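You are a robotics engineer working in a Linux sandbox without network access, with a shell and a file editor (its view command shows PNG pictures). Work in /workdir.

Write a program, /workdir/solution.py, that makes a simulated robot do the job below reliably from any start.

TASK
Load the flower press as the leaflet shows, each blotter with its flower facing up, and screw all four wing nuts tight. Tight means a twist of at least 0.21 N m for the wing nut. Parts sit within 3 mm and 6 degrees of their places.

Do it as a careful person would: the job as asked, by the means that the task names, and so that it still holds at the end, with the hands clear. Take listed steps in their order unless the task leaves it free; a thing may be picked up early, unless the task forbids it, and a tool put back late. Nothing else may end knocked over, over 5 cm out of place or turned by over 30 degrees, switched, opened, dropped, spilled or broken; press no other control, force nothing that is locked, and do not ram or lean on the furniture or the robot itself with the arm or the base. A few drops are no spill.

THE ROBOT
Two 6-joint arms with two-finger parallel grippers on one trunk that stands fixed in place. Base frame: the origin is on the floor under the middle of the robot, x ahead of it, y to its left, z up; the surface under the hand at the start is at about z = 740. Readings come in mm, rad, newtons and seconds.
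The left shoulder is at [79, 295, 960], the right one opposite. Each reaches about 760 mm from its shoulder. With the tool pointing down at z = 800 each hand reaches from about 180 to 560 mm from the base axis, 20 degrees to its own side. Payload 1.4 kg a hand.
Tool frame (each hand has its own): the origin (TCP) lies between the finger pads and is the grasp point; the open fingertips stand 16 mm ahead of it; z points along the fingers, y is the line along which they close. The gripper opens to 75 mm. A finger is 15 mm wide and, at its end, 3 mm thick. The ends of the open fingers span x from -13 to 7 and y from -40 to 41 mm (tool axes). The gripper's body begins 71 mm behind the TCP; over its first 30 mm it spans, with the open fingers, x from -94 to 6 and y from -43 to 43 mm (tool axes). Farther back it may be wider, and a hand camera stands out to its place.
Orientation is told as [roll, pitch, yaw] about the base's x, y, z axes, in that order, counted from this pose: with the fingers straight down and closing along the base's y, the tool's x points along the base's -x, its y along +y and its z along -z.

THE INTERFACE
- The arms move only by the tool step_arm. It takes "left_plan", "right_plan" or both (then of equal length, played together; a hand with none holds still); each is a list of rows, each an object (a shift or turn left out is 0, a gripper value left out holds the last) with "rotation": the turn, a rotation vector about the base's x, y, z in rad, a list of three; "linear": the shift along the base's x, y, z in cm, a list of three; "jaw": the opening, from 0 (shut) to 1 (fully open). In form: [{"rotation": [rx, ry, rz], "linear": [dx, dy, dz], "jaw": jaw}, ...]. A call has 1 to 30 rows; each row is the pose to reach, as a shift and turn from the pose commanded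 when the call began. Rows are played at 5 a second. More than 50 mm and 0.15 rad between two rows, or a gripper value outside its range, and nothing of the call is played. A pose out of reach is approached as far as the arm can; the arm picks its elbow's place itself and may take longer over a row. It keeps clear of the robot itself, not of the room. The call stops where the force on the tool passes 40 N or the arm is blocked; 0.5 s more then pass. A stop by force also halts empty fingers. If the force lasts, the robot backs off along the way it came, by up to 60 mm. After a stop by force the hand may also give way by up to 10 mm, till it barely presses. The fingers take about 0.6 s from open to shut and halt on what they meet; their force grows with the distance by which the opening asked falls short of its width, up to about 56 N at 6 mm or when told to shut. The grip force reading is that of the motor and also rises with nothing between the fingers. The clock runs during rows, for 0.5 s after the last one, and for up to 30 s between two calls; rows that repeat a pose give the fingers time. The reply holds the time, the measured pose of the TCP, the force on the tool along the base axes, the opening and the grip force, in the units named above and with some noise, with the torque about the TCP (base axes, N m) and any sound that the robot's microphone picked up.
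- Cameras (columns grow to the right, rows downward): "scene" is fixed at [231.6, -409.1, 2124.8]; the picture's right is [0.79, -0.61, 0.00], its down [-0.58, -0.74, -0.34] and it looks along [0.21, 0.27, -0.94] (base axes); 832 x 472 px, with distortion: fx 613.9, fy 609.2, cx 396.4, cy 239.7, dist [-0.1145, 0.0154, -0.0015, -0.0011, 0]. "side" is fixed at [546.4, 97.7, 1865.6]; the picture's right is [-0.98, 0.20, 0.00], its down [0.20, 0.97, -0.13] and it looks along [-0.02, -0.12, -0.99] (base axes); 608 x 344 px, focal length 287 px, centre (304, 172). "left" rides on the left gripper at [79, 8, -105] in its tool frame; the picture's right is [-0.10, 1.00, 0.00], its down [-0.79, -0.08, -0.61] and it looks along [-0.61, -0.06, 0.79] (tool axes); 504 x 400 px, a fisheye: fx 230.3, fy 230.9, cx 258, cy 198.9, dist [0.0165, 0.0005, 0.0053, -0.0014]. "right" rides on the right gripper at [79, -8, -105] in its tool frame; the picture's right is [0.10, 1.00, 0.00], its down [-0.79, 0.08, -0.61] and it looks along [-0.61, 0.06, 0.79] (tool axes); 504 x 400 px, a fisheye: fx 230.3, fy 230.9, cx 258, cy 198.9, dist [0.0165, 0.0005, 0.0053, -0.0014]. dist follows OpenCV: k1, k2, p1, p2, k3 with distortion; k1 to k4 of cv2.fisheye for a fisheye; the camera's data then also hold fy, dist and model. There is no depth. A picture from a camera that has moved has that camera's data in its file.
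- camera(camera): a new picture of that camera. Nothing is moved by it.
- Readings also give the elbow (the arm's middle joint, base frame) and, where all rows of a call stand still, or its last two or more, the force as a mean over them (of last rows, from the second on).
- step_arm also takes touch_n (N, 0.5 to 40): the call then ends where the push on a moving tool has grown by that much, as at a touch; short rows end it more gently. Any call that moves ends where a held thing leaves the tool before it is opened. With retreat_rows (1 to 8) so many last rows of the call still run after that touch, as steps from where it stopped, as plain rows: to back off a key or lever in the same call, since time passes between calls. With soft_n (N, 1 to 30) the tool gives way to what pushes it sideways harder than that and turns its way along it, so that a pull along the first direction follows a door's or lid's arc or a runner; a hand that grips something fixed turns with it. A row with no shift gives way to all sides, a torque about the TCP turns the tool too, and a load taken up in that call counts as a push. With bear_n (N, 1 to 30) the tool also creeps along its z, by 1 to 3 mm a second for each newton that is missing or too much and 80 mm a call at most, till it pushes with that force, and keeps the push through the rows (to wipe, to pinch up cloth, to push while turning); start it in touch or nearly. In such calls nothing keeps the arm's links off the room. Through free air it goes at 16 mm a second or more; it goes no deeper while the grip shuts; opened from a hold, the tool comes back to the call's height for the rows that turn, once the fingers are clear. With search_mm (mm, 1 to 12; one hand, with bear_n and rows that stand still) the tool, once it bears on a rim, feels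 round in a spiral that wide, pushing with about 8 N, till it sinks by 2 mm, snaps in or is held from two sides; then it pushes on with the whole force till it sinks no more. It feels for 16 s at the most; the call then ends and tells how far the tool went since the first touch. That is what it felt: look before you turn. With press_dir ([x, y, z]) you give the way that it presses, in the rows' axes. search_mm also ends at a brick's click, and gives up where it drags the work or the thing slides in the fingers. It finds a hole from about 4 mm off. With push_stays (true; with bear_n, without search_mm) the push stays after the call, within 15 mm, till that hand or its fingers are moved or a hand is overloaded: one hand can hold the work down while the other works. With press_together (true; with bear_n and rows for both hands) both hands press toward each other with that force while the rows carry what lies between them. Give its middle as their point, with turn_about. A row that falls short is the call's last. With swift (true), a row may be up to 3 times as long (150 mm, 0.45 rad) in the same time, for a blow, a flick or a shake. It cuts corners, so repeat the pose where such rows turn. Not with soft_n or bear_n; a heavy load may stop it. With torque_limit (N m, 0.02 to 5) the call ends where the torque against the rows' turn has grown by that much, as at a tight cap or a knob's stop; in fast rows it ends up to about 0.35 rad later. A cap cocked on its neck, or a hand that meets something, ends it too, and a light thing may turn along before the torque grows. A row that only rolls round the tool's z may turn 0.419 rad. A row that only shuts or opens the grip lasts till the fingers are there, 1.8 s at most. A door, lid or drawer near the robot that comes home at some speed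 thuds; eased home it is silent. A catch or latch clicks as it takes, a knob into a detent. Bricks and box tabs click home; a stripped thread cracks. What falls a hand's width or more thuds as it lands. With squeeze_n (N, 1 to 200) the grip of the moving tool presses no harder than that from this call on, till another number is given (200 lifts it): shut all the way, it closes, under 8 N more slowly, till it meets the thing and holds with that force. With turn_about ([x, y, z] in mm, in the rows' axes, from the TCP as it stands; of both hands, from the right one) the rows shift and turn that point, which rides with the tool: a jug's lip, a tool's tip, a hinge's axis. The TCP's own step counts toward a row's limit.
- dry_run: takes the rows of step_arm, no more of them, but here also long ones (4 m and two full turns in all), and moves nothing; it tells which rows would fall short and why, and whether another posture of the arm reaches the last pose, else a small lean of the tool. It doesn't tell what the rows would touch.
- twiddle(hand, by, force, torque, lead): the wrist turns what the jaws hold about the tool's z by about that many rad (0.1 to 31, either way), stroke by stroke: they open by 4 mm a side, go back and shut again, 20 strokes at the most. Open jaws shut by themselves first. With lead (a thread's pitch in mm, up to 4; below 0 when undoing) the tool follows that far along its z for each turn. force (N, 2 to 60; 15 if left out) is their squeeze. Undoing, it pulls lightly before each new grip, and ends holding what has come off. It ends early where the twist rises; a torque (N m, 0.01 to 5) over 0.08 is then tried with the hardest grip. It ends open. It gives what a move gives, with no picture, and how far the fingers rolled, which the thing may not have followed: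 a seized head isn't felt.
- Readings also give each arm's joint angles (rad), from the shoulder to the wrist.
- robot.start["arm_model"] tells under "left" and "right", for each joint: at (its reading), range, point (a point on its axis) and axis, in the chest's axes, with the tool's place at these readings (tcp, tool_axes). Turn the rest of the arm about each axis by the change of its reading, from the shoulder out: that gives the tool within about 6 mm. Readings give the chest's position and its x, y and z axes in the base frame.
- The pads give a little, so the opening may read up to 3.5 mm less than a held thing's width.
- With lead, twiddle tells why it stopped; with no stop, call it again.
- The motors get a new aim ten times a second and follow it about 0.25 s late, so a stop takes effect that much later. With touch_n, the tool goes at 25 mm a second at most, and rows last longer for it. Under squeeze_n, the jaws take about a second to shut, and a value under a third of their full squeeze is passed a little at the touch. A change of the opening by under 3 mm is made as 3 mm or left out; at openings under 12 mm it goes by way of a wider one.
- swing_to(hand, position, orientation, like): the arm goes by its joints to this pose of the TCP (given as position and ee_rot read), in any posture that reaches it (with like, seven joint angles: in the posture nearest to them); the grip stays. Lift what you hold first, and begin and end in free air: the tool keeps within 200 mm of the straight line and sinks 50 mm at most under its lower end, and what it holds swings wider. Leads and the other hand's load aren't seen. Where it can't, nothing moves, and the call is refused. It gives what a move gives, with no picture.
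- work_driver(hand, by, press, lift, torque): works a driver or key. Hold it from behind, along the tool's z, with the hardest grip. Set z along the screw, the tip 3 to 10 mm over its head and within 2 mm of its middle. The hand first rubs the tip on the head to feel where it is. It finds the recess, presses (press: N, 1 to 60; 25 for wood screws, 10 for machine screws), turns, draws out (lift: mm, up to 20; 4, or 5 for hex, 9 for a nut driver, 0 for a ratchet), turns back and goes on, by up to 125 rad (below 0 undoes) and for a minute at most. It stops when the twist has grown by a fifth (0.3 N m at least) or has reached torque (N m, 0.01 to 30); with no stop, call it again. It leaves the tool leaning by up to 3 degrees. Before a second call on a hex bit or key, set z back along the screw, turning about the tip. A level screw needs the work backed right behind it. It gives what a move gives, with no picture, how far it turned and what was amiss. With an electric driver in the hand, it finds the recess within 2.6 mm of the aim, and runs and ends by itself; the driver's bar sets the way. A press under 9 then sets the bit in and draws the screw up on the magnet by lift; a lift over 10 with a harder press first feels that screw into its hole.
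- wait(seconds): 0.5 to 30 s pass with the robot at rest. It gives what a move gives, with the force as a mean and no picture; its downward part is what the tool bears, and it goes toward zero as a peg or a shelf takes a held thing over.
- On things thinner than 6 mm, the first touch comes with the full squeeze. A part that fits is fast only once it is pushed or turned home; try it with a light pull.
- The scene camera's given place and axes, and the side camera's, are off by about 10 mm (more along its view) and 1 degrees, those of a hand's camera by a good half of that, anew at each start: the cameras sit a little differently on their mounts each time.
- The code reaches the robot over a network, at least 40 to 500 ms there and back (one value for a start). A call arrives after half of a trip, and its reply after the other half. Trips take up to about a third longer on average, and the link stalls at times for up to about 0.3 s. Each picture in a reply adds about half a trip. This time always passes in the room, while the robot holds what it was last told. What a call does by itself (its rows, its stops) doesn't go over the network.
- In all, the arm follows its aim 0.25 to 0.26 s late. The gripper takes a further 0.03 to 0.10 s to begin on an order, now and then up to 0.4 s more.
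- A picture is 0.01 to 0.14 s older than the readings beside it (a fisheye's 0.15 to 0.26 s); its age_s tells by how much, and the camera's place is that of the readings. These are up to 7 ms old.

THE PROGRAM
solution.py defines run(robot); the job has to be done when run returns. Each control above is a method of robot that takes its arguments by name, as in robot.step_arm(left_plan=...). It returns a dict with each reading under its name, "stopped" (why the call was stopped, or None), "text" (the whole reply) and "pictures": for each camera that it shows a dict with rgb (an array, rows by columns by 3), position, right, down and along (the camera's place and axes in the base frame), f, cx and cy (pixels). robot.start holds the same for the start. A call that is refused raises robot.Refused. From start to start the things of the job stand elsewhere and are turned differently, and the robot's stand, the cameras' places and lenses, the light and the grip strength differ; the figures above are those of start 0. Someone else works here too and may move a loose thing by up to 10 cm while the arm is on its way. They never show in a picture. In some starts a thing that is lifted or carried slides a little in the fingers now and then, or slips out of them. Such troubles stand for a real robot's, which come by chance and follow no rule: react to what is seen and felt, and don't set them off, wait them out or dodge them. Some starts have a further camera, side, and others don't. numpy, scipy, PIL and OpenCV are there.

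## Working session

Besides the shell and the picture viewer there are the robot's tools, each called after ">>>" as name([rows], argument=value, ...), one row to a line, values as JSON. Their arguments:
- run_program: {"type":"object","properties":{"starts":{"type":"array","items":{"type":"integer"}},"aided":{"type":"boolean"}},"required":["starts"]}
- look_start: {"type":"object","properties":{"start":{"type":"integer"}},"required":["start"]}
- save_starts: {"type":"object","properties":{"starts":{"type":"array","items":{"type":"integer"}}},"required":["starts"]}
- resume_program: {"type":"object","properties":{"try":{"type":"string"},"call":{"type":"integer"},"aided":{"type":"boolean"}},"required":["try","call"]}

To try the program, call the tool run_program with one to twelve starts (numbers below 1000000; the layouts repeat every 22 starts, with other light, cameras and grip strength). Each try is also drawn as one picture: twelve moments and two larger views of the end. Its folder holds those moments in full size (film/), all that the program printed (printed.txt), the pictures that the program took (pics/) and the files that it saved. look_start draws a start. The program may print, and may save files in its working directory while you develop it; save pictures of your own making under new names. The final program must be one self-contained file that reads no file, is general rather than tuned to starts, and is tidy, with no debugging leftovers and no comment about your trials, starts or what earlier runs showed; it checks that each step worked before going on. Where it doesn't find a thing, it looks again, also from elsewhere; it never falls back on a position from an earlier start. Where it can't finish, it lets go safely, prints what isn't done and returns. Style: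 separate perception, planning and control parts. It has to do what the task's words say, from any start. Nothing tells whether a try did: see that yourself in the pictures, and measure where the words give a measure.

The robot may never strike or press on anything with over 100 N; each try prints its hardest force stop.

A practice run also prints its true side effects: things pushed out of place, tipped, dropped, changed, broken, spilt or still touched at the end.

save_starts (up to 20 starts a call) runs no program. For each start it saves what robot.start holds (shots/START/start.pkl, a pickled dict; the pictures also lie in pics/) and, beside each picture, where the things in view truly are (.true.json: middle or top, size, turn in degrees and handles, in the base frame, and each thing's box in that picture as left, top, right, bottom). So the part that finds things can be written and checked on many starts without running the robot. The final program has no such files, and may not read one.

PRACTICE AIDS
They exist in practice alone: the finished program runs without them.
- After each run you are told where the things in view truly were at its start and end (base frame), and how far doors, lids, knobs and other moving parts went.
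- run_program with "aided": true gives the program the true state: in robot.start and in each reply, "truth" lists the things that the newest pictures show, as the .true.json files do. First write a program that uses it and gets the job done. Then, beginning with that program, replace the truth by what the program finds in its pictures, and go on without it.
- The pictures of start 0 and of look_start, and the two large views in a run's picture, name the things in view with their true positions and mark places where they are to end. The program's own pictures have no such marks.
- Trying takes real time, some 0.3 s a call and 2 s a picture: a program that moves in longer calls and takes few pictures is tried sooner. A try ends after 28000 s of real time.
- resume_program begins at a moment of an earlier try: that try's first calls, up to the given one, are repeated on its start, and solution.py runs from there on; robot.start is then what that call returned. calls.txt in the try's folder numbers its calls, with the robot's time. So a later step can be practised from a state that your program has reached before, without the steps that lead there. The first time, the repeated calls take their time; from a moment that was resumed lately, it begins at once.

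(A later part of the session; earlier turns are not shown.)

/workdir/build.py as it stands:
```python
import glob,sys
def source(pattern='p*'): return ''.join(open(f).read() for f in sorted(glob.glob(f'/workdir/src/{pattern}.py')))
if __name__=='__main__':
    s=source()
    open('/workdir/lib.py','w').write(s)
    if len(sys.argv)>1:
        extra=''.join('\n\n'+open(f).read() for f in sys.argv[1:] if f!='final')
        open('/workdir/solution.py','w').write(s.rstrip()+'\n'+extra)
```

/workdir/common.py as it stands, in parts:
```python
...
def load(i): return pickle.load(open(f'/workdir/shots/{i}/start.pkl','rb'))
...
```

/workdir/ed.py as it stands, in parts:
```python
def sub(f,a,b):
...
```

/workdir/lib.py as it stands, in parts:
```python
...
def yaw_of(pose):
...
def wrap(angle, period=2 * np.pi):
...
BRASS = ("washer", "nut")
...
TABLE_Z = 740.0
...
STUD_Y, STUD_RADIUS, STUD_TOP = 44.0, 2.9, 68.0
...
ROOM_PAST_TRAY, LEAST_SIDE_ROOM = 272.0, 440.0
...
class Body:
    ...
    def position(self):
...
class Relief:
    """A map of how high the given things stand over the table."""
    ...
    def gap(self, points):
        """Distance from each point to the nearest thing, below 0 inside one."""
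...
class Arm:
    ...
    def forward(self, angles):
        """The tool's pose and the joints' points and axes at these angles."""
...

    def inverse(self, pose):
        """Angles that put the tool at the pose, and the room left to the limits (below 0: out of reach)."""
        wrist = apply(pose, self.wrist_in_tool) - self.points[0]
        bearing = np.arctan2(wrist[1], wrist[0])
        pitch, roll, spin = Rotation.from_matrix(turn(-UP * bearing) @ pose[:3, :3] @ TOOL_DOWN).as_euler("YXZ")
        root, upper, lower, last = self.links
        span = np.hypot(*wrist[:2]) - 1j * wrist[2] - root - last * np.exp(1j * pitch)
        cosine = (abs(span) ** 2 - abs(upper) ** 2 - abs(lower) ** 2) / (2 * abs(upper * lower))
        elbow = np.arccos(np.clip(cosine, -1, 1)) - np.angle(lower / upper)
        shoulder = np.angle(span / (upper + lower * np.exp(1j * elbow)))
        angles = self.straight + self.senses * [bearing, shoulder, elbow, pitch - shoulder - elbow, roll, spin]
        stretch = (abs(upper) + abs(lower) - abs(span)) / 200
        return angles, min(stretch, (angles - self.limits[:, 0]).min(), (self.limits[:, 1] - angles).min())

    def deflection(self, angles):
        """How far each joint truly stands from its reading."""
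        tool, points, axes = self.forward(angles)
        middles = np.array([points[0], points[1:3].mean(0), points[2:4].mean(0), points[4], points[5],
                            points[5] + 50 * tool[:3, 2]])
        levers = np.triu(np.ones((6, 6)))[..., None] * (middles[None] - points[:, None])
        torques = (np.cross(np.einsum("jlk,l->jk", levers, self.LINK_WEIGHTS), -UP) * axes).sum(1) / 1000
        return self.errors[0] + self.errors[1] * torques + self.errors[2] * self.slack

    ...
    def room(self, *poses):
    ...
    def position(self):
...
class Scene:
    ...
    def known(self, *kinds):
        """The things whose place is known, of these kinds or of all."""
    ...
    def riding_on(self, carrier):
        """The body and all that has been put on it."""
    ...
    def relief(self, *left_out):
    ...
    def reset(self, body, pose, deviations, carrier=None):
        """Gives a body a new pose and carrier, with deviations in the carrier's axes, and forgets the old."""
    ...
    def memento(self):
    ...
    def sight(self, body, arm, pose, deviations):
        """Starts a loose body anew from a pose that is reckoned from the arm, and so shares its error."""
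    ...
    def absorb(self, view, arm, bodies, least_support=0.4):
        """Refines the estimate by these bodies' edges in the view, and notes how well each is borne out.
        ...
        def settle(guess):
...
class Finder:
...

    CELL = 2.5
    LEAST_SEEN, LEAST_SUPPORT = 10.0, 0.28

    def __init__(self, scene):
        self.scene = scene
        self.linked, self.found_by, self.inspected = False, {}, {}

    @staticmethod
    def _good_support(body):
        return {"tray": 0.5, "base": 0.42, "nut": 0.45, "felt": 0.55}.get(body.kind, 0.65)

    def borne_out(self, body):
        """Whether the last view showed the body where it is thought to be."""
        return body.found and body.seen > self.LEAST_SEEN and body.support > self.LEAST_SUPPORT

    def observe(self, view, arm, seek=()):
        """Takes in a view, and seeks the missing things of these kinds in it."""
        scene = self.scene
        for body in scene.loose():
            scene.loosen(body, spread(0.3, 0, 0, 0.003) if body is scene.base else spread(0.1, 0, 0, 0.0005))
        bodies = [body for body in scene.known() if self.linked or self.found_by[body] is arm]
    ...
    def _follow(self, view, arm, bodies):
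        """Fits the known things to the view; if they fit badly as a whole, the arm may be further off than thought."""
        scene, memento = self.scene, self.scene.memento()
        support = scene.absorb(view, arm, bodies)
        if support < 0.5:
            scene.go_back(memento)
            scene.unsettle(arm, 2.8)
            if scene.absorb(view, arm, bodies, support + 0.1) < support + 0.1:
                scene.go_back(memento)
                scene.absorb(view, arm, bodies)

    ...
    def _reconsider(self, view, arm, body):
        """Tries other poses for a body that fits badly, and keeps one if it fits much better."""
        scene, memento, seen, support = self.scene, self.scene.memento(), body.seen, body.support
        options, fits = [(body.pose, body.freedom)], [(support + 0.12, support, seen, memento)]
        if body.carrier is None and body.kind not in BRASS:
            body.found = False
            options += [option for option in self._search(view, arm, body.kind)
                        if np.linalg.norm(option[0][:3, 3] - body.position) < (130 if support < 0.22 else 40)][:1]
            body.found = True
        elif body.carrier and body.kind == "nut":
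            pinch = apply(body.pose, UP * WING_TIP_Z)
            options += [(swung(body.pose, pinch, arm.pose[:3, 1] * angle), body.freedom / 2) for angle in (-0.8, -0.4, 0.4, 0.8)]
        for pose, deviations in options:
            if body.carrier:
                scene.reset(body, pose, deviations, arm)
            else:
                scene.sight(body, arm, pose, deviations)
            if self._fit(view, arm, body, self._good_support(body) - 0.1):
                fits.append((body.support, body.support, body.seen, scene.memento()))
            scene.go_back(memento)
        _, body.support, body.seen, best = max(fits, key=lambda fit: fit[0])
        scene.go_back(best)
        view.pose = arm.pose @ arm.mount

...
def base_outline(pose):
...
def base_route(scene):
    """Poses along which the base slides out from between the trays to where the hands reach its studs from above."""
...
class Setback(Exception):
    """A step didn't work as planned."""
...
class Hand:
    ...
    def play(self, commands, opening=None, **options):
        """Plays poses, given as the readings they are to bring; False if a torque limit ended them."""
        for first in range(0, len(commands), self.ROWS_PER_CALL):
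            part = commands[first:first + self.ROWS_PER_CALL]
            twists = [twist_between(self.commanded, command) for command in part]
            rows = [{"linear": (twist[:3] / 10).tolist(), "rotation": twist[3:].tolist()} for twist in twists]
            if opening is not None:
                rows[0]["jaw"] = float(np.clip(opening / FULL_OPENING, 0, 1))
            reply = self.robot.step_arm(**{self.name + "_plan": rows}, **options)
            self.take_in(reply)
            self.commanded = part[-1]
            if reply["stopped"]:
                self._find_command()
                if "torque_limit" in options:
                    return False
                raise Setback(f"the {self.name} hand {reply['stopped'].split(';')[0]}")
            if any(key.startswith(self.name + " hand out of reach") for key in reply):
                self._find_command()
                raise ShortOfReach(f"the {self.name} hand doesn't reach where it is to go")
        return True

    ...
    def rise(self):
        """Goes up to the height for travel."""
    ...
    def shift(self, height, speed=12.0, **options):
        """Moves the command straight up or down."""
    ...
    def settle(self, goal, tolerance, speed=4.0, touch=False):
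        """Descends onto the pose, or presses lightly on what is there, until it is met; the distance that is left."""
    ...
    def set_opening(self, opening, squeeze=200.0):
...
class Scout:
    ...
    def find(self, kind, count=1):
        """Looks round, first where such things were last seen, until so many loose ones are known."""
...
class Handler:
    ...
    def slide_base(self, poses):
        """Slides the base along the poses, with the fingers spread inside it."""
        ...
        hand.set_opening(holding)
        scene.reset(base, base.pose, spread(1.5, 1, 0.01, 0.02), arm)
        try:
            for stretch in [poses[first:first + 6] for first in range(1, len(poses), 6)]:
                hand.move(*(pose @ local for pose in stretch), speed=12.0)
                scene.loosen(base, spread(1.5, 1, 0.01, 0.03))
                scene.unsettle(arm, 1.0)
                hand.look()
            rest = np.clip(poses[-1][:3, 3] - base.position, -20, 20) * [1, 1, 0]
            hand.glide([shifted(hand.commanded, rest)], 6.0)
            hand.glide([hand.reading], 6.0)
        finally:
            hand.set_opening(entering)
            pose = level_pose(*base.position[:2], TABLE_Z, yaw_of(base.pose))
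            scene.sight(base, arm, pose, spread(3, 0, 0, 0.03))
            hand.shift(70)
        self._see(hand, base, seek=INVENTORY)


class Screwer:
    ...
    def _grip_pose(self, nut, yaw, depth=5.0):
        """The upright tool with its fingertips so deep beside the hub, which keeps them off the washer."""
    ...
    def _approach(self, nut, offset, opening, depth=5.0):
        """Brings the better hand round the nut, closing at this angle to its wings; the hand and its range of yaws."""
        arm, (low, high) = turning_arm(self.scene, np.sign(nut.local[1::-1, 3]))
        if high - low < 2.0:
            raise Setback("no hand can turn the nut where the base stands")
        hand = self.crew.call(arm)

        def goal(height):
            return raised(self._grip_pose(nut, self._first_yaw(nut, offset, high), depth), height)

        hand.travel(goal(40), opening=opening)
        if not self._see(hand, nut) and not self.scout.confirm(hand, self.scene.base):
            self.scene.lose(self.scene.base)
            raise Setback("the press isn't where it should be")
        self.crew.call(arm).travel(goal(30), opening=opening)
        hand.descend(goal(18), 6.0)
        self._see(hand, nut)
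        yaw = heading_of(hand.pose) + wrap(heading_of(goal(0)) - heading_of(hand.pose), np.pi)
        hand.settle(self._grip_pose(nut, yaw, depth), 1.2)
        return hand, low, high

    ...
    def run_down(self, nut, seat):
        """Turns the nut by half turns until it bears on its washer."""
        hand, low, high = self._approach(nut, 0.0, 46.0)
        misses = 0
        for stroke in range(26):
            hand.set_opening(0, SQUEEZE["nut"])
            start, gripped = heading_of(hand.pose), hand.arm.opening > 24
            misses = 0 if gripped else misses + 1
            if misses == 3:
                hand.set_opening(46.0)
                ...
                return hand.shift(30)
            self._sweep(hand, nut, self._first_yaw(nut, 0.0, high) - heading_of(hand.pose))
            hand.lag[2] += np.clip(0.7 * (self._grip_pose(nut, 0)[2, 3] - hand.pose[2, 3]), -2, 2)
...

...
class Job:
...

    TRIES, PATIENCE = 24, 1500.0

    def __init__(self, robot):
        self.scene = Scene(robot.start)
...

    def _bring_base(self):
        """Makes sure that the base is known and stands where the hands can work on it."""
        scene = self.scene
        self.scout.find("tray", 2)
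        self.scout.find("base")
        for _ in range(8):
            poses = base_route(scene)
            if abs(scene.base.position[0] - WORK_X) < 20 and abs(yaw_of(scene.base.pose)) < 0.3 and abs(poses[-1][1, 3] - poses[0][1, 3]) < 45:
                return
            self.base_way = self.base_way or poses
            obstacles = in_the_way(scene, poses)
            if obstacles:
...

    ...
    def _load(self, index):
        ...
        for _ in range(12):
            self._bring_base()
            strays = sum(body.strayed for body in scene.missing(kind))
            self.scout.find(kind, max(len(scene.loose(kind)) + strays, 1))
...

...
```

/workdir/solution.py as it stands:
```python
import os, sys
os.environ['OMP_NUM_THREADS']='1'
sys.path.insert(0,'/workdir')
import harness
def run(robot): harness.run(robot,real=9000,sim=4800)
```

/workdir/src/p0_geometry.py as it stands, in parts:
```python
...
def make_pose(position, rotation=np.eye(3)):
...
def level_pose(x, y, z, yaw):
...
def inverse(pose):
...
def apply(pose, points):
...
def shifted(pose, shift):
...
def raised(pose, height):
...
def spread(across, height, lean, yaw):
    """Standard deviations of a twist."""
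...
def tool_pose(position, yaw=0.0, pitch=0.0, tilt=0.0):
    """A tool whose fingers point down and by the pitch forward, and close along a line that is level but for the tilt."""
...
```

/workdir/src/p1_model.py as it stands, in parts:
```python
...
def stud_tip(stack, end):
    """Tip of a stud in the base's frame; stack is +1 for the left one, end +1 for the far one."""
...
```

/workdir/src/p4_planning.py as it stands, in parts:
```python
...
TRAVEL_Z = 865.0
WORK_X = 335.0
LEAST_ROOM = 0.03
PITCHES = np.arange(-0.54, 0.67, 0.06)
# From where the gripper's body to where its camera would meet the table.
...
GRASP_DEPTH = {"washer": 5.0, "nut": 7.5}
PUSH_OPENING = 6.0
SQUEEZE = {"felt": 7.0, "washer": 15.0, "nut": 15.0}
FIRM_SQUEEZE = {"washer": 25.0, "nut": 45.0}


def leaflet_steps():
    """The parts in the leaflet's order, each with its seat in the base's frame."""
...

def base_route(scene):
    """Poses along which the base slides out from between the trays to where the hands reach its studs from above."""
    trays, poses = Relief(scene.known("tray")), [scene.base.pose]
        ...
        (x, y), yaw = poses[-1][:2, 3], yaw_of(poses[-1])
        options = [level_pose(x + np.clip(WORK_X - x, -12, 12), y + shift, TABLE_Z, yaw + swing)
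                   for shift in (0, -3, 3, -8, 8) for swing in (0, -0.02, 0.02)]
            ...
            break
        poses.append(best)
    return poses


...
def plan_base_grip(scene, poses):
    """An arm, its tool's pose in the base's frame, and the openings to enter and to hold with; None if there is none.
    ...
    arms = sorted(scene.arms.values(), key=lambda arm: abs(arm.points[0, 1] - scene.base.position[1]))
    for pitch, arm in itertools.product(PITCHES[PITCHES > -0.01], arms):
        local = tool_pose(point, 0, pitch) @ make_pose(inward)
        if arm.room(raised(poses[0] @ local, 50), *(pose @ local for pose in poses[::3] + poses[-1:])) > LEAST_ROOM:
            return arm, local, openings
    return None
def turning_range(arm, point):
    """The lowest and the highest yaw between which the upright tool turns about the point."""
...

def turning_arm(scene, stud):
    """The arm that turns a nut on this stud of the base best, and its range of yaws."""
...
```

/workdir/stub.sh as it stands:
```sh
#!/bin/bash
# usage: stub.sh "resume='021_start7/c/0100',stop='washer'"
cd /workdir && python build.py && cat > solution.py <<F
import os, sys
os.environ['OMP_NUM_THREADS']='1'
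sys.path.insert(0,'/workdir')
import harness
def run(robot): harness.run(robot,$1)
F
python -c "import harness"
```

View /workdir/v/a.png

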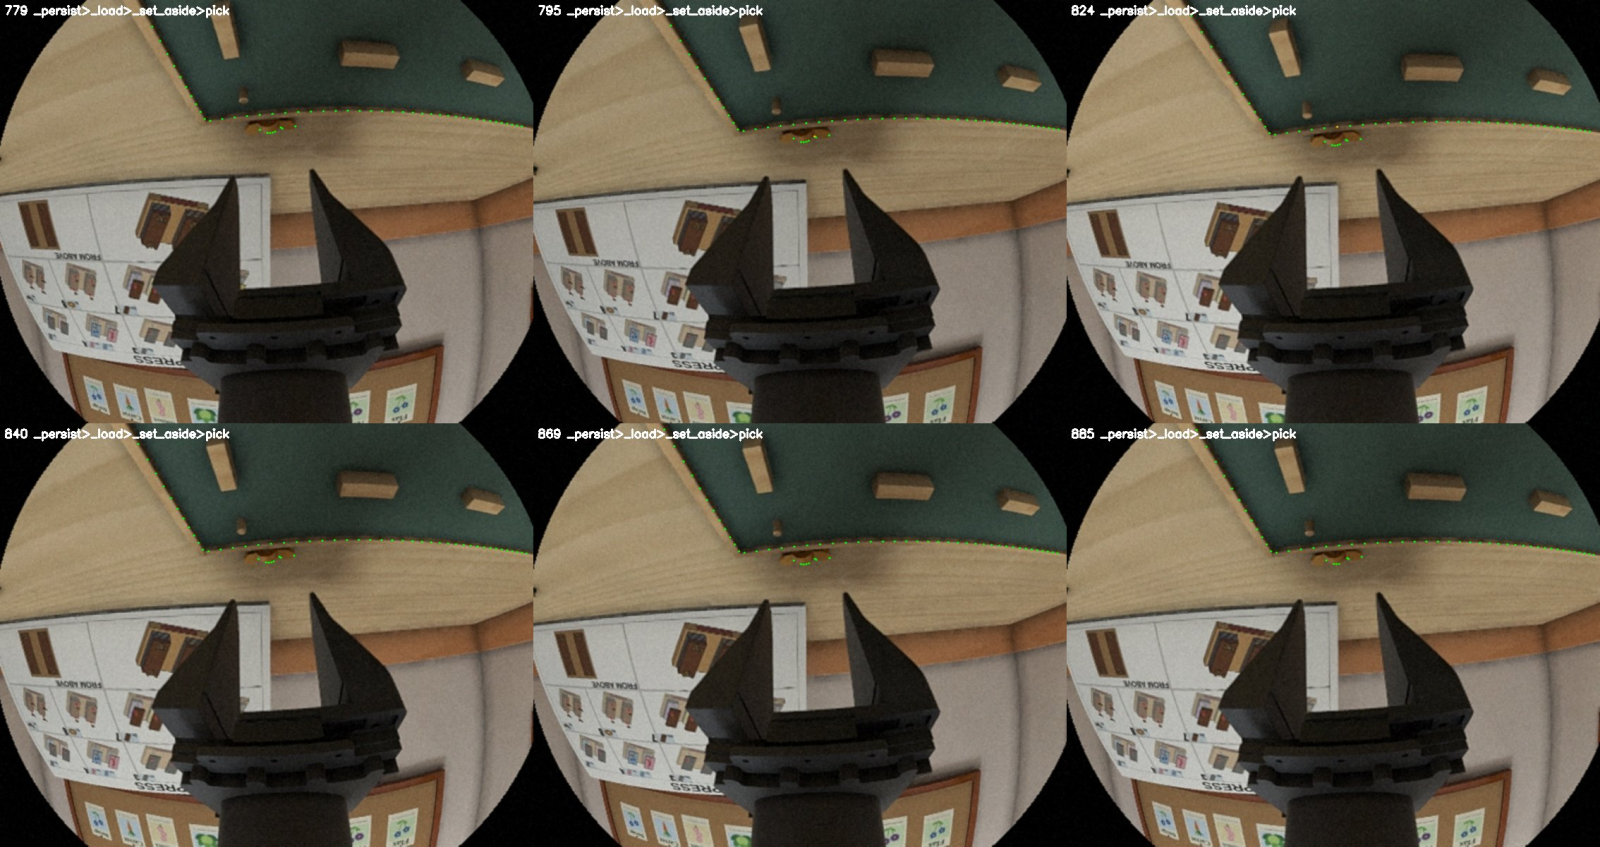

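```bash
cd /workdir; sed -n 1,60p dev.py | grep -n "def " ; cat > q4.py <<'E'
import pickle,sys,glob,json
sys.path.insert(0,'/workdir')
import lib
from lib import *
for s in range(22):
    T={}
    for f in glob.glob(f'shots/{s}/**/*.true.json',recursive=True):
        d=json.load(open(f)); d=d if isinstance(d,list) else d.get('things',d)
        for t in d: T[(t['name'],tuple(t.get('centre',t.get('top',[0]))))]=t
    b=[t for t in T.values() if 'base' in t['name']]; tr=[t for t in T.values() if 'tray' in t['name']]
    print(s,[(t['centre'][:2],t['yaw']) for t in b+tr])
E
python q4.py; ls runs/016_start* -d | head -3; ls runs/028_start44/c | head -3
```

```text
5:def draw(view,bodies,s=2.0):
13:def sheet(ims,n,name='v/a.png'):
17:def kind_of(t):
21:def centre_of(b): return apply(b.pose,[0,0,34]) if b.kind=='base' else b.position
22:def versus(b,truth):
0 [([537.0, 3.0], -89.0)]
1 [([545.0, -73.0], -90.0)]
2 [([537.0, -55.0], -93.0)]
3 [([542.0, 46.0], -88.0)]
4 [([537.0, -7.0], -82.0)]
5 [([551.0, 44.0], -91.0)]
6 [([551.0, -10.0], -95.0)]
7 [([529.0, -58.0], -94.0)]
8 [([528.0, 2.0], -90.0)]
9 [([537.0, -66.0], -88.0)]
10 [([550.0, 90.0], -90.0)]
11 [([476.0, 141.0], -91.0)]
12 [([555.0, 146.0], -91.0)]
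13 [([556.0, 80.0], -90.0)]
14 [([517.0, -59.0], -98.0)]
15 [([510.0, -10.0], -89.0)]
16 [([532.0, -8.0], -90.0)]
17 [([449.0, 139.0], -93.0)]
18 [([539.0, 87.0], -89.0)]
19 [([550.0, 140.0], -90.0)]
20 [([497.0, 139.0], -88.0)]
21 [([544.0, 142.0], -98.0)]
runs/016_start0
runs/016_start1
runs/016_start10
0037.pkl
0087.pkl
0110.pkl
```

```bash
cd /workdir; cat > q4.py <<'E'
import pickle,sys,glob,json,re
sys.path.insert(0,'/workdir')
import harness,lib
from lib import *
def scenes():
    seen={}
    for run in sorted(glob.glob('runs/0[23]*_start*'))[::-1]:
        L=int(run.split('start')[1])%22
        fs=sorted(glob.glob(run+'/c/0*.pkl'))
        if L in seen or not fs or int(fs[0][-8:-4])>90: continue
        try: _,job=pickle.load(open(fs[0],'rb'))
        except Exception as e: continue
        seen[L]=(run,job.scene)
    return sorted(seen.items())
if __name__=='__main__':
  for L,(run,sc) in scenes():
    out=[]
    for wx in (335,345,358):
        lib.WORK_X=wx; p=base_route(sc)[-1]; out.append((p[:2,3].round().tolist(),round(float(Relief(sc.known('tray')).gap(base_outline(p)).min()))))
    print(L,run[5:],sc.base.position[:2].round(),[(t.position[:2].round().tolist(),round(float(wrap(yaw_of(t.pose),np.pi)),2)) for t in sc.known('tray')],out)
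E
OMP_NUM_THREADS=1 python q4.py | sed 's/\.0\b//g'
```

```text
0 035_start110 [538.  -2.] [([540, 283], -0), ([537, -312], -0.01)] [([335, 1], 43), ([345, 1], 34), ([358, 1], 24)]
1 035_start111 [545. -68.] [([486, 242], 0.01), ([494, -354], 0.01)] [([335, -44], 18), ([345, -44], 18), ([358, -44], 18)]
2 035_start112 [533. -59.] [([536, 234], -0.01), ([535, -361], 0.11)] [([335, 1], 35), ([345, 1], 25), ([358, -42], 16)]
3 035_start113 [538.  45.] [([484, 337], 0), ([510, -259], -0.09)] [([335, -1], 26), ([345, -1], 16), ([358, 31], 17)]
4 035_start114 [538.  -8.] [([488, 286], 0.01), ([492, -308], 0.01)] [([335, 1], 17), ([345, 1], 17), ([358, 1], 17)]
5 033_start71 [547.  40.] [([534, 334], -0), ([542, -255], 0.08)] [([335, 0], 27), ([345, 0], 17), ([358, 22], 18)]
7 026_start7 [535. -59.] [([541, 237], 0.01), ([528, -351], -0.02)] [([335, 0], 42), ([345, 0], 32), ([358, 0], 19)]
8 024_start8 [519.  -3.] [([529, 283], 0), ([542, -313], -0.13)] [([335, -0], 34), ([345, -0], 26), ([358, -0], 17)]
9 035_start119 [542. -62.] [([539, 242], 0.01), ([554, -352], 0.04)] [([335, 0], 41), ([345, 0], 31), ([358, 0], 18)]
10 034_start98 [551.  88.] [([540, 386], -0), ([540, -199], 0.03)] [([335, -1], 34), ([345, -1], 24), ([358, 76], 17)]
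11 035_start121 [483. 137.] [([446, 433], -0), ([445, -162], -0)] [([335, 123], 17), ([345, 123], 17), ([358, 123], 17)]
13 035_start123 [555.  83.] [([535, 391], 0.01), ([539, -204], 0.01)] [([335, -1], 38), ([345, -1], 28), ([358, 26], 16)]
14 035_start124 [519. -60.] [([539, 237], 0), ([521, -357], 0.03)] [([335, -0], 40), ([345, -0], 30), ([358, -0], 17)]
15 035_start125 [512. -11.] [([489, 287], 0.01), ([489, -303], 0.05)] [([335, 0], 20), ([345, 0], 19), ([358, 0], 19)]
16 035_start126 [532. -10.] [([538, 286], -0), ([520, -300], 0.03)] [([335, 1], 40), ([345, 1], 34), ([358, 1], 25)]
17 034_start105 [457. 142.] [([445, 440], 0), ([416, -153], 0.01)] [([335, 131], 16), ([345, 131], 16), ([358, 134], 18)]
19 034_start107 [559. 140.] [([548, 437], -0), ([535, -148], -0.06)] [([335, 1], 39), ([345, 1], 29), ([358, 1], 16)]
20 024_start20 [493. 140.] [([485, 439], -0), ([472, -152], -0.01)] [([335, 134], 18), ([345, 134], 18), ([358, 134], 18)]
21 035_start131 [535. 144.] [([527, 440], 0.01), ([530, -156], 0.01)] [([335, 1], 29), ([345, 1], 19), ([358, 127], 18)]
```

```bash
cd /workdir; cp -r src old/src_ctx10; cat ed.py; cat > /tmp/e.py <<'E'
import ed
# perception
ed.sub('p3b','''        """Whether the last view showed the body where it is thought to be."""
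        return body.found and body.seen > self.LEAST_SEEN and body.support > self.LEAST_SUPPORT
''','''        """Whether the last view showed the body where it is thought to be. Brass in the fingers' shade shows little."""
        shaded = body.kind in BRASS and isinstance(body.carrier, Arm)
        return body.found and body.support * min(body.seen / self.LEAST_SEEN, 1) > self.LEAST_SUPPORT - 0.1 * shaded
''')
ed.sub('p3b','''            if scene.absorb(view, arm, bodies, support + 0.1) < support + 0.1:
''','''            better = max(support + 0.1, 0.35)
            if scene.absorb(view, arm, bodies, better) < better:
''')
ed.sub('p3b','''                fits.append((body.support, body.support, body.seen, scene.memento()))
''','''                merit = body.support * (min(body.seen / seen, 1) if body.carrier else 1)
                fits.append((merit, body.support, body.seen, scene.memento()))
''')
ed.sub('p3_','''    def inverse(self, pose):
''','''    def inverse(self, pose, least_bend=0.0):
''')
ed.sub('p3_','np.clip(cosine, -1, 1)','np.clip(cosine, -1, np.cos(least_bend))')
ed.sub('p3_','''    def deflection(self, angles):
''','''    def drawn_in(self, reading):
        """The reading, drawn in if it would straighten the elbow, which might then bend the wrong way."""
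        angles, bent = self.inverse(reading)[0], self.inverse(reading, 0.2)[0]
        return reading if np.array_equal(angles, bent) else self.forward(bent)[0]

    def deflection(self, angles):
''')
ed.sub('p5','''            part = commands[first:first + self.ROWS_PER_CALL]
''','''            part = [self.arm.drawn_in(command) for command in commands[first:first + self.ROWS_PER_CALL]]
''')
# planning
ed.sub('p4','WORK_X = 335.0\n','# Where the base is worked on: before both hands, or farther from the trunk if it has to stay on one side.\nWORK_X, ONE_SIDED_WORK_X = 345.0, 366.0\n')
ed.sub('p4','''def base_route(scene):
''','''def base_route(scene, work_x=WORK_X):
''')
ed.sub('p4','np.clip(WORK_X - x, -12, 12)','np.clip(work_x - x, -12, 12)')
ed.sub('p4','''        poses.append(best)
    return poses
''','''        poses.append(best)
    return base_route(scene, ONE_SIDED_WORK_X) if work_x == WORK_X and abs(poses[-1][1, 3]) > 70 else poses
''')
ed.sub('p4','''    for pitch, arm in itertools.product(PITCHES[PITCHES > -0.01], arms):
        local = tool_pose(point, 0, pitch) @ make_pose(inward)
        if arm.room(raised(poses[0] @ local, 50), *(pose @ local for pose in poses[::3] + poses[-1:])) > LEAST_ROOM:
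''','''    overshoot = np.clip(poses[-1][:3, 3] - poses[0][:3, 3], -DRAG_LAG, DRAG_LAG)
    places = [raised(poses[0], 60), *poses[::3], poses[-1], shifted(poses[-1], overshoot), raised(poses[-1], 60)]
    for pitch, arm in itertools.product(PITCHES[PITCHES > -0.01], arms):
        local = tool_pose(point, 0, pitch) @ make_pose(inward)
        if arm.room(*(place @ local for place in places)) > LEAST_ROOM:
''')
ed.sub('p4','PUSH_OPENING = 6.0\n','PUSH_OPENING = 6.0\n# How far the hand may trail its command while it drags the base.\nDRAG_LAG = 20.0\n')
s=open('/workdir/src/p4_planning.py').read(); i=s.index('def turning_arm')
open('/workdir/src/p4_planning.py','w').write(s[:i]+'''def first_yaw(nut, offset, high):
    """The highest yaw in range at which the pads close at this angle to the nut's wings, or nearly."""
    return high - max((high + 0.15 - yaw_of(nut.pose) - offset) % np.pi - 0.15, 0.0)


def plan_turning(scene, nut, offset):
    """The arm that best turns the nut with its pads at this angle to the wings, and its lowest and highest yaw.

    By the wing tips it makes half turn after half turn, and across the hub a single stroke.
    """
    def merit(plan):
        arm, low, high = plan
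        stroke = min(first_yaw(nut, offset, high) - low, 1.2) if offset else min(high - low, 3.5)
        return stroke - 0.001 * abs(arm.points[0, 1] - nut.position[1]) - 2 * (high - low < LEAST_TURNING_RANGE)

    tip = apply(scene.base.pose, stud_tip(*np.sign(nut.local[1::-1, 3])))
    return max(((arm, *turning_range(arm, tip)) for arm in scene.arms.values()), key=merit)


''')
ed.sub('p4','LEAST_ROOM = 0.03\n','LEAST_ROOM, LEAST_TURNING_RANGE = 0.03, 2.0\n')
# skills
ed.sub('p6','''        arm, (low, high) = turning_arm(self.scene, np.sign(nut.local[1::-1, 3]))
        if high - low < 2.0:
''','''        arm, low, high = plan_turning(self.scene, nut, offset)
        if high - low < LEAST_TURNING_RANGE:
''')
ed.sub('p6','self._grip_pose(nut, self._first_yaw(nut, offset, high), depth)','self._grip_pose(nut, first_yaw(nut, offset, high), depth)')
ed.sub('p6','hand.settle(self._grip_pose(nut, yaw, depth), 1.2)','hand.settle(self._grip_pose(nut, np.clip(yaw, low, high), depth), 1.2)')
ed.sub('p6','''    @staticmethod
    def _first_yaw(nut, offset, high):
        """The highest yaw in range at which the pads close at this angle to the wings."""
        return high - (high - yaw_of(nut.pose) - offset) % np.pi

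''','')
ed.sub('p6','self._first_yaw(nut, 0.0, high)','first_yaw(nut, 0.0, high)')
ed.sub('p6','''            rest = np.clip(poses[-1][:3, 3] - base.position, -20, 20) * [1, 1, 0]
''','''            rest = np.clip(poses[-1][:3, 3] - base.position, -DRAG_LAG, DRAG_LAG) * [1, 1, 0]
''')
ed.sub('p6','''            hand.set_opening(entering)
            pose = level_pose(*base.position[:2], TABLE_Z, yaw_of(base.pose))
            scene.sight(base, arm, pose, spread(3, 0, 0, 0.03))
            hand.shift(70)
''','''            scene.sight(base, arm, level_pose(*base.position[:2], TABLE_Z, yaw_of(base.pose)), spread(3, 0, 0, 0.03))
            hand.set_opening(entering)
            hand.rise()
''')
# job
ed.sub('p7','''    def _bring_base(self):
        """Makes sure that the base is known and stands where the hands can work on it."""
''','''    def _bring_base(self, leeway):
        """Makes sure that the base is known and stands where it is worked on, or by the leeway nearer to the trunk."""
''')
ed.sub('p7','''            if abs(scene.base.position[0] - WORK_X) < 20 and abs(yaw_of(scene.base.pose)) < 0.3 and abs(poses[-1][1, 3] - poses[0][1, 3]) < 45:
                return
''','''            (x, y), yaw = poses[0][:2, 3] - poses[-1][:2, 3], abs(yaw_of(poses[0]))
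            if STUD_Y * yaw - leeway < x < 20 and abs(y) < 45 and yaw < 0.3:
                return
''')
ed.sub('p7','''            self._bring_base()
            strays''','''            self._bring_base(self.LOADING_LEEWAY)
            strays''')
ed.sub('p7','''        self._bring_base()
        self.screwer.run_down''','''        self._bring_base(self.TURNING_LEEWAY)
        self.screwer.run_down''')
ed.sub('p7','''        self._bring_base()
        self.screwer.tighten''','''        self._bring_base(self.TURNING_LEEWAY)
        self.screwer.tighten''')
ed.sub('p7','''    TRIES, PATIENCE = 24, 1500.0
''','''    TRIES, PATIENCE = 24, 1500.0
    LOADING_LEEWAY, TURNING_LEEWAY = 35.0, 14.0
''')
ed.sub('p7','''        self.scout.find("base")
        others = self.scene.relief(*self.scene.riding_on(self.scene.base))
        poses = list(itertools.takewhile(lambda pose: others.gap(base_outline(pose)).min() > 2, self.base_way[:1:-1]))
        if poses:
            nearest = int(np.argmin([np.linalg.norm(pose[:3, 3] - self.scene.base.position) for pose in poses]))
            self.handler.slide_base([self.scene.base.pose] + poses[nearest:])
''','''        base = self.scene.base
        others = self.scene.relief(*self.scene.riding_on(base))
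        poses = list(itertools.takewhile(lambda pose: others.gap(base_outline(pose)).min() > 2, self.base_way[:0:-1]))
        for _ in range(4):
            self.scout.find("base")
            distances = [np.linalg.norm(pose[:3, 3] - base.position) for pose in poses]
            if not poses or distances[-1] < 18:
                return
            self.handler.slide_base([base.pose] + poses[np.argmin(distances):])
        raise Setback("the press doesn't come back to its place")
''')
E
PYTHONPATH=. python /tmp/e.py && python build.py && cat > q5.py <<'E'
from q4 import *
for L,(run,sc) in scenes():
    for a in sc.arms.values(): a.side_room=max(a.side*t.position[1] for t in sc.known('tray'))+ROOM_PAST_TRAY if hasattr(a,'side') else 0
    if not hasattr(a,'side'): continue
    ps=base_route(sc); g=plan_base_grip(sc,ps)
    f=lambda g: None if g is None else (int(g[0].side),round(float(np.arcsin(-g[1][2,0])),2))
    for b,(k,seat) in zip([b for b in sc.inventory if b.kind=='board'],leaflet_steps()[8:10]): sc.reset(b,sc.base.pose@seat,np.zeros(6),sc.base)
    others=Relief(sc.known('tray')); back=list(itertools.takewhile(lambda p: others.gap(base_outline(p)).min()>2, ps[:0:-1]))
    print(L,ps[-1][:2,3].round(),f(g),f(plan_base_grip(sc,back)),len(ps)-len(back), f(plan_base_grip(sc,[shifted(ps[-1],[-30,0,0]),ps[-1]])))
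E
OMP_NUM_THREADS=1 python q5.py
```

```text
def sub(f,a,b):
    f=[g for g in __import__('glob').glob('/workdir/src/*.py') if g.split('/')[-1].split('_')[0]==f][0] if len(f)<4 else f
    s=open(f).read(); assert s.count(a)==1,(f,a[:70],s.count(a)); open(f,'w').write(s.replace(a,b))Traceback (most recent call last):
  File "/tmp/e.py", line 17, in <module>
    ed.sub('p3_','''    def inverse(self, pose):
    ~~~~~~^^^^^^^^^^^^^^^^^^^^^^^^^^^^^^^^^^^^^^
    ''','''    def inverse(self, pose, least_bend=0.0):
    ^^^^^^^^^^^^^^^^^^^^^^^^^^^^^^^^^^^^^^^^^^^^^^^^^^^
    ''')
    ^^^^
  File "/workdir/ed.py", line 2, in sub
    f=[g for g in __import__('glob').glob('/workdir/src/*.py') if g.split('/')[-1].split('_')[0]==f][0] if len(f)<4 else f
      ~~~~~~~~~~~~~~~~~~~~~~~~~~~~~~~~~~~~~~~~~~~~~~~~~~~~~~~~~~~~~~~~~~~~~~~~~~~~~~~~~~~~~~~~~~~~~~^^^
IndexError: list index out of range
python3.13: can't open file '/workdir/q5.py': [Errno 2] No such file or directory
```

```bash
cd /workdir; cp old/src_ctx10/* src/; sed -i "s/'p3_'/'p3'/" /tmp/e.py; PYTHONPATH=. python /tmp/e.py && python build.py; cat > q5.py <<'E'
from q4 import *
for L,(run,sc) in scenes():
    for a in sc.arms.values(): a.side=np.sign(a.points[0,1]); a.side_room=max(a.side*t.position[1] for t in sc.known('tray'))+ROOM_PAST_TRAY
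    ps=base_route(sc); g=plan_base_grip(sc,ps)
    f=lambda g: None if g is None else (int(g[0].side),round(float(np.arcsin(-g[1][2,0])),2))
    for b,(k,seat) in zip([b for b in sc.inventory if b.kind=='board'],leaflet_steps()[8:10]): sc.reset(b,sc.base.pose@seat,np.zeros(6),sc.base)
    others=Relief(sc.known('tray')); back=list(itertools.takewhile(lambda p: others.gap(base_outline(p)).min()>2, ps[:0:-1]))
    print(L,ps[-1][:2,3].round(),f(g),f(plan_base_grip(sc,back)),len(ps)-len(back), f(plan_base_grip(sc,[shifted(ps[-1],[-30,0,0]),ps[-1]])),[f(plan_base_grip(sc,[shifted(ps[-1],[-d,0,0]),ps[-1]])) for d in (50,70,90)])
E
OMP_NUM_THREADS=1 python q5.py
```

```text
0 [345.   1.] (-1, 0.24) (-1, 0.36) 1 (-1, -0.0) [(-1, -0.0), (-1, -0.0), (-1, -0.0)]
1 [345. -44.] (-1, 0.06) (-1, 0.24) 1 (-1, -0.0) [(-1, -0.0), (-1, -0.0), (-1, -0.0)]
2 [345.   1.] (-1, 0.06) (-1, 0.18) 1 (-1, -0.0) [(-1, -0.0), (-1, -0.0), (-1, -0.0)]
3 [345.  -1.] (1, 0.12) (1, 0.24) 1 (1, -0.0) [(1, -0.0), (1, -0.0), (1, -0.0)]
4 [345.   1.] (-1, 0.24) (-1, 0.36) 1 (-1, -0.0) [(-1, -0.0), (-1, -0.0), (-1, -0.0)]
5 [345.   0.] (1, 0.12) (1, 0.24) 1 (1, -0.0) [(1, -0.0), (1, -0.0), (1, -0.0)]
7 [345.   0.] (-1, 0.12) (-1, 0.24) 1 (-1, -0.0) [(-1, -0.0), (-1, -0.0), (-1, -0.0)]
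8 [345.  -0.] (1, 0.12) (-1, 0.3) 1 (-1, -0.0) [(-1, -0.0), (-1, -0.0), (-1, -0.0)]
9 [345.   0.] (-1, 0.12) (-1, 0.24) 1 (-1, -0.0) [(-1, -0.0), (-1, -0.0), (-1, -0.0)]
10 [345.  -1.] (1, 0.12) (1, 0.24) 1 (1, -0.0) [(1, -0.0), (1, -0.0), (1, -0.0)]
11 [366. 123.] (1, -0.0) (1, -0.0) 1 (1, -0.0) [(1, -0.0), (1, -0.0), (1, -0.0)]
13 [345.  -1.] (1, 0.06) (1, 0.18) 1 (1, -0.0) [(1, -0.0), (1, -0.0), (1, -0.0)]
14 [345.  -0.] (-1, -0.0) (-1, 0.06) 1 (-1, -0.0) [(-1, -0.0), (-1, -0.0), (-1, -0.0)]
15 [345.   0.] (-1, 0.12) (-1, 0.24) 1 (-1, -0.0) [(-1, -0.0), (-1, -0.0), (-1, -0.0)]
16 [345.   1.] (-1, 0.18) (-1, 0.3) 1 (-1, -0.0) [(-1, -0.0), (-1, -0.0), (-1, -0.0)]
17 [366. 134.] (1, -0.0) (1, -0.0) 1 (1, -0.0) [(1, -0.0), (1, -0.0), (1, -0.0)]
19 [345.   1.] (1, 0.06) (1, 0.18) 1 (1, -0.0) [(1, -0.0), (1, -0.0), (1, -0.0)]
20 [366. 134.] (1, -0.0) (1, -0.0) 1 (1, -0.0) [(1, -0.0), (1, -0.0), (1, -0.0)]
21 [345.   1.] (1, -0.0) (1, 0.06) 1 (1, -0.0) [(1, -0.0), (1, -0.0), (1, -0.0)]
```

```bash
cd /workdir; rm -f STOP
./stub.sh "real=9500,sim=4500"; df -h /workdir | tail -1
```

```text
/dev/vda        252G  6.0G   76G   8% /
```

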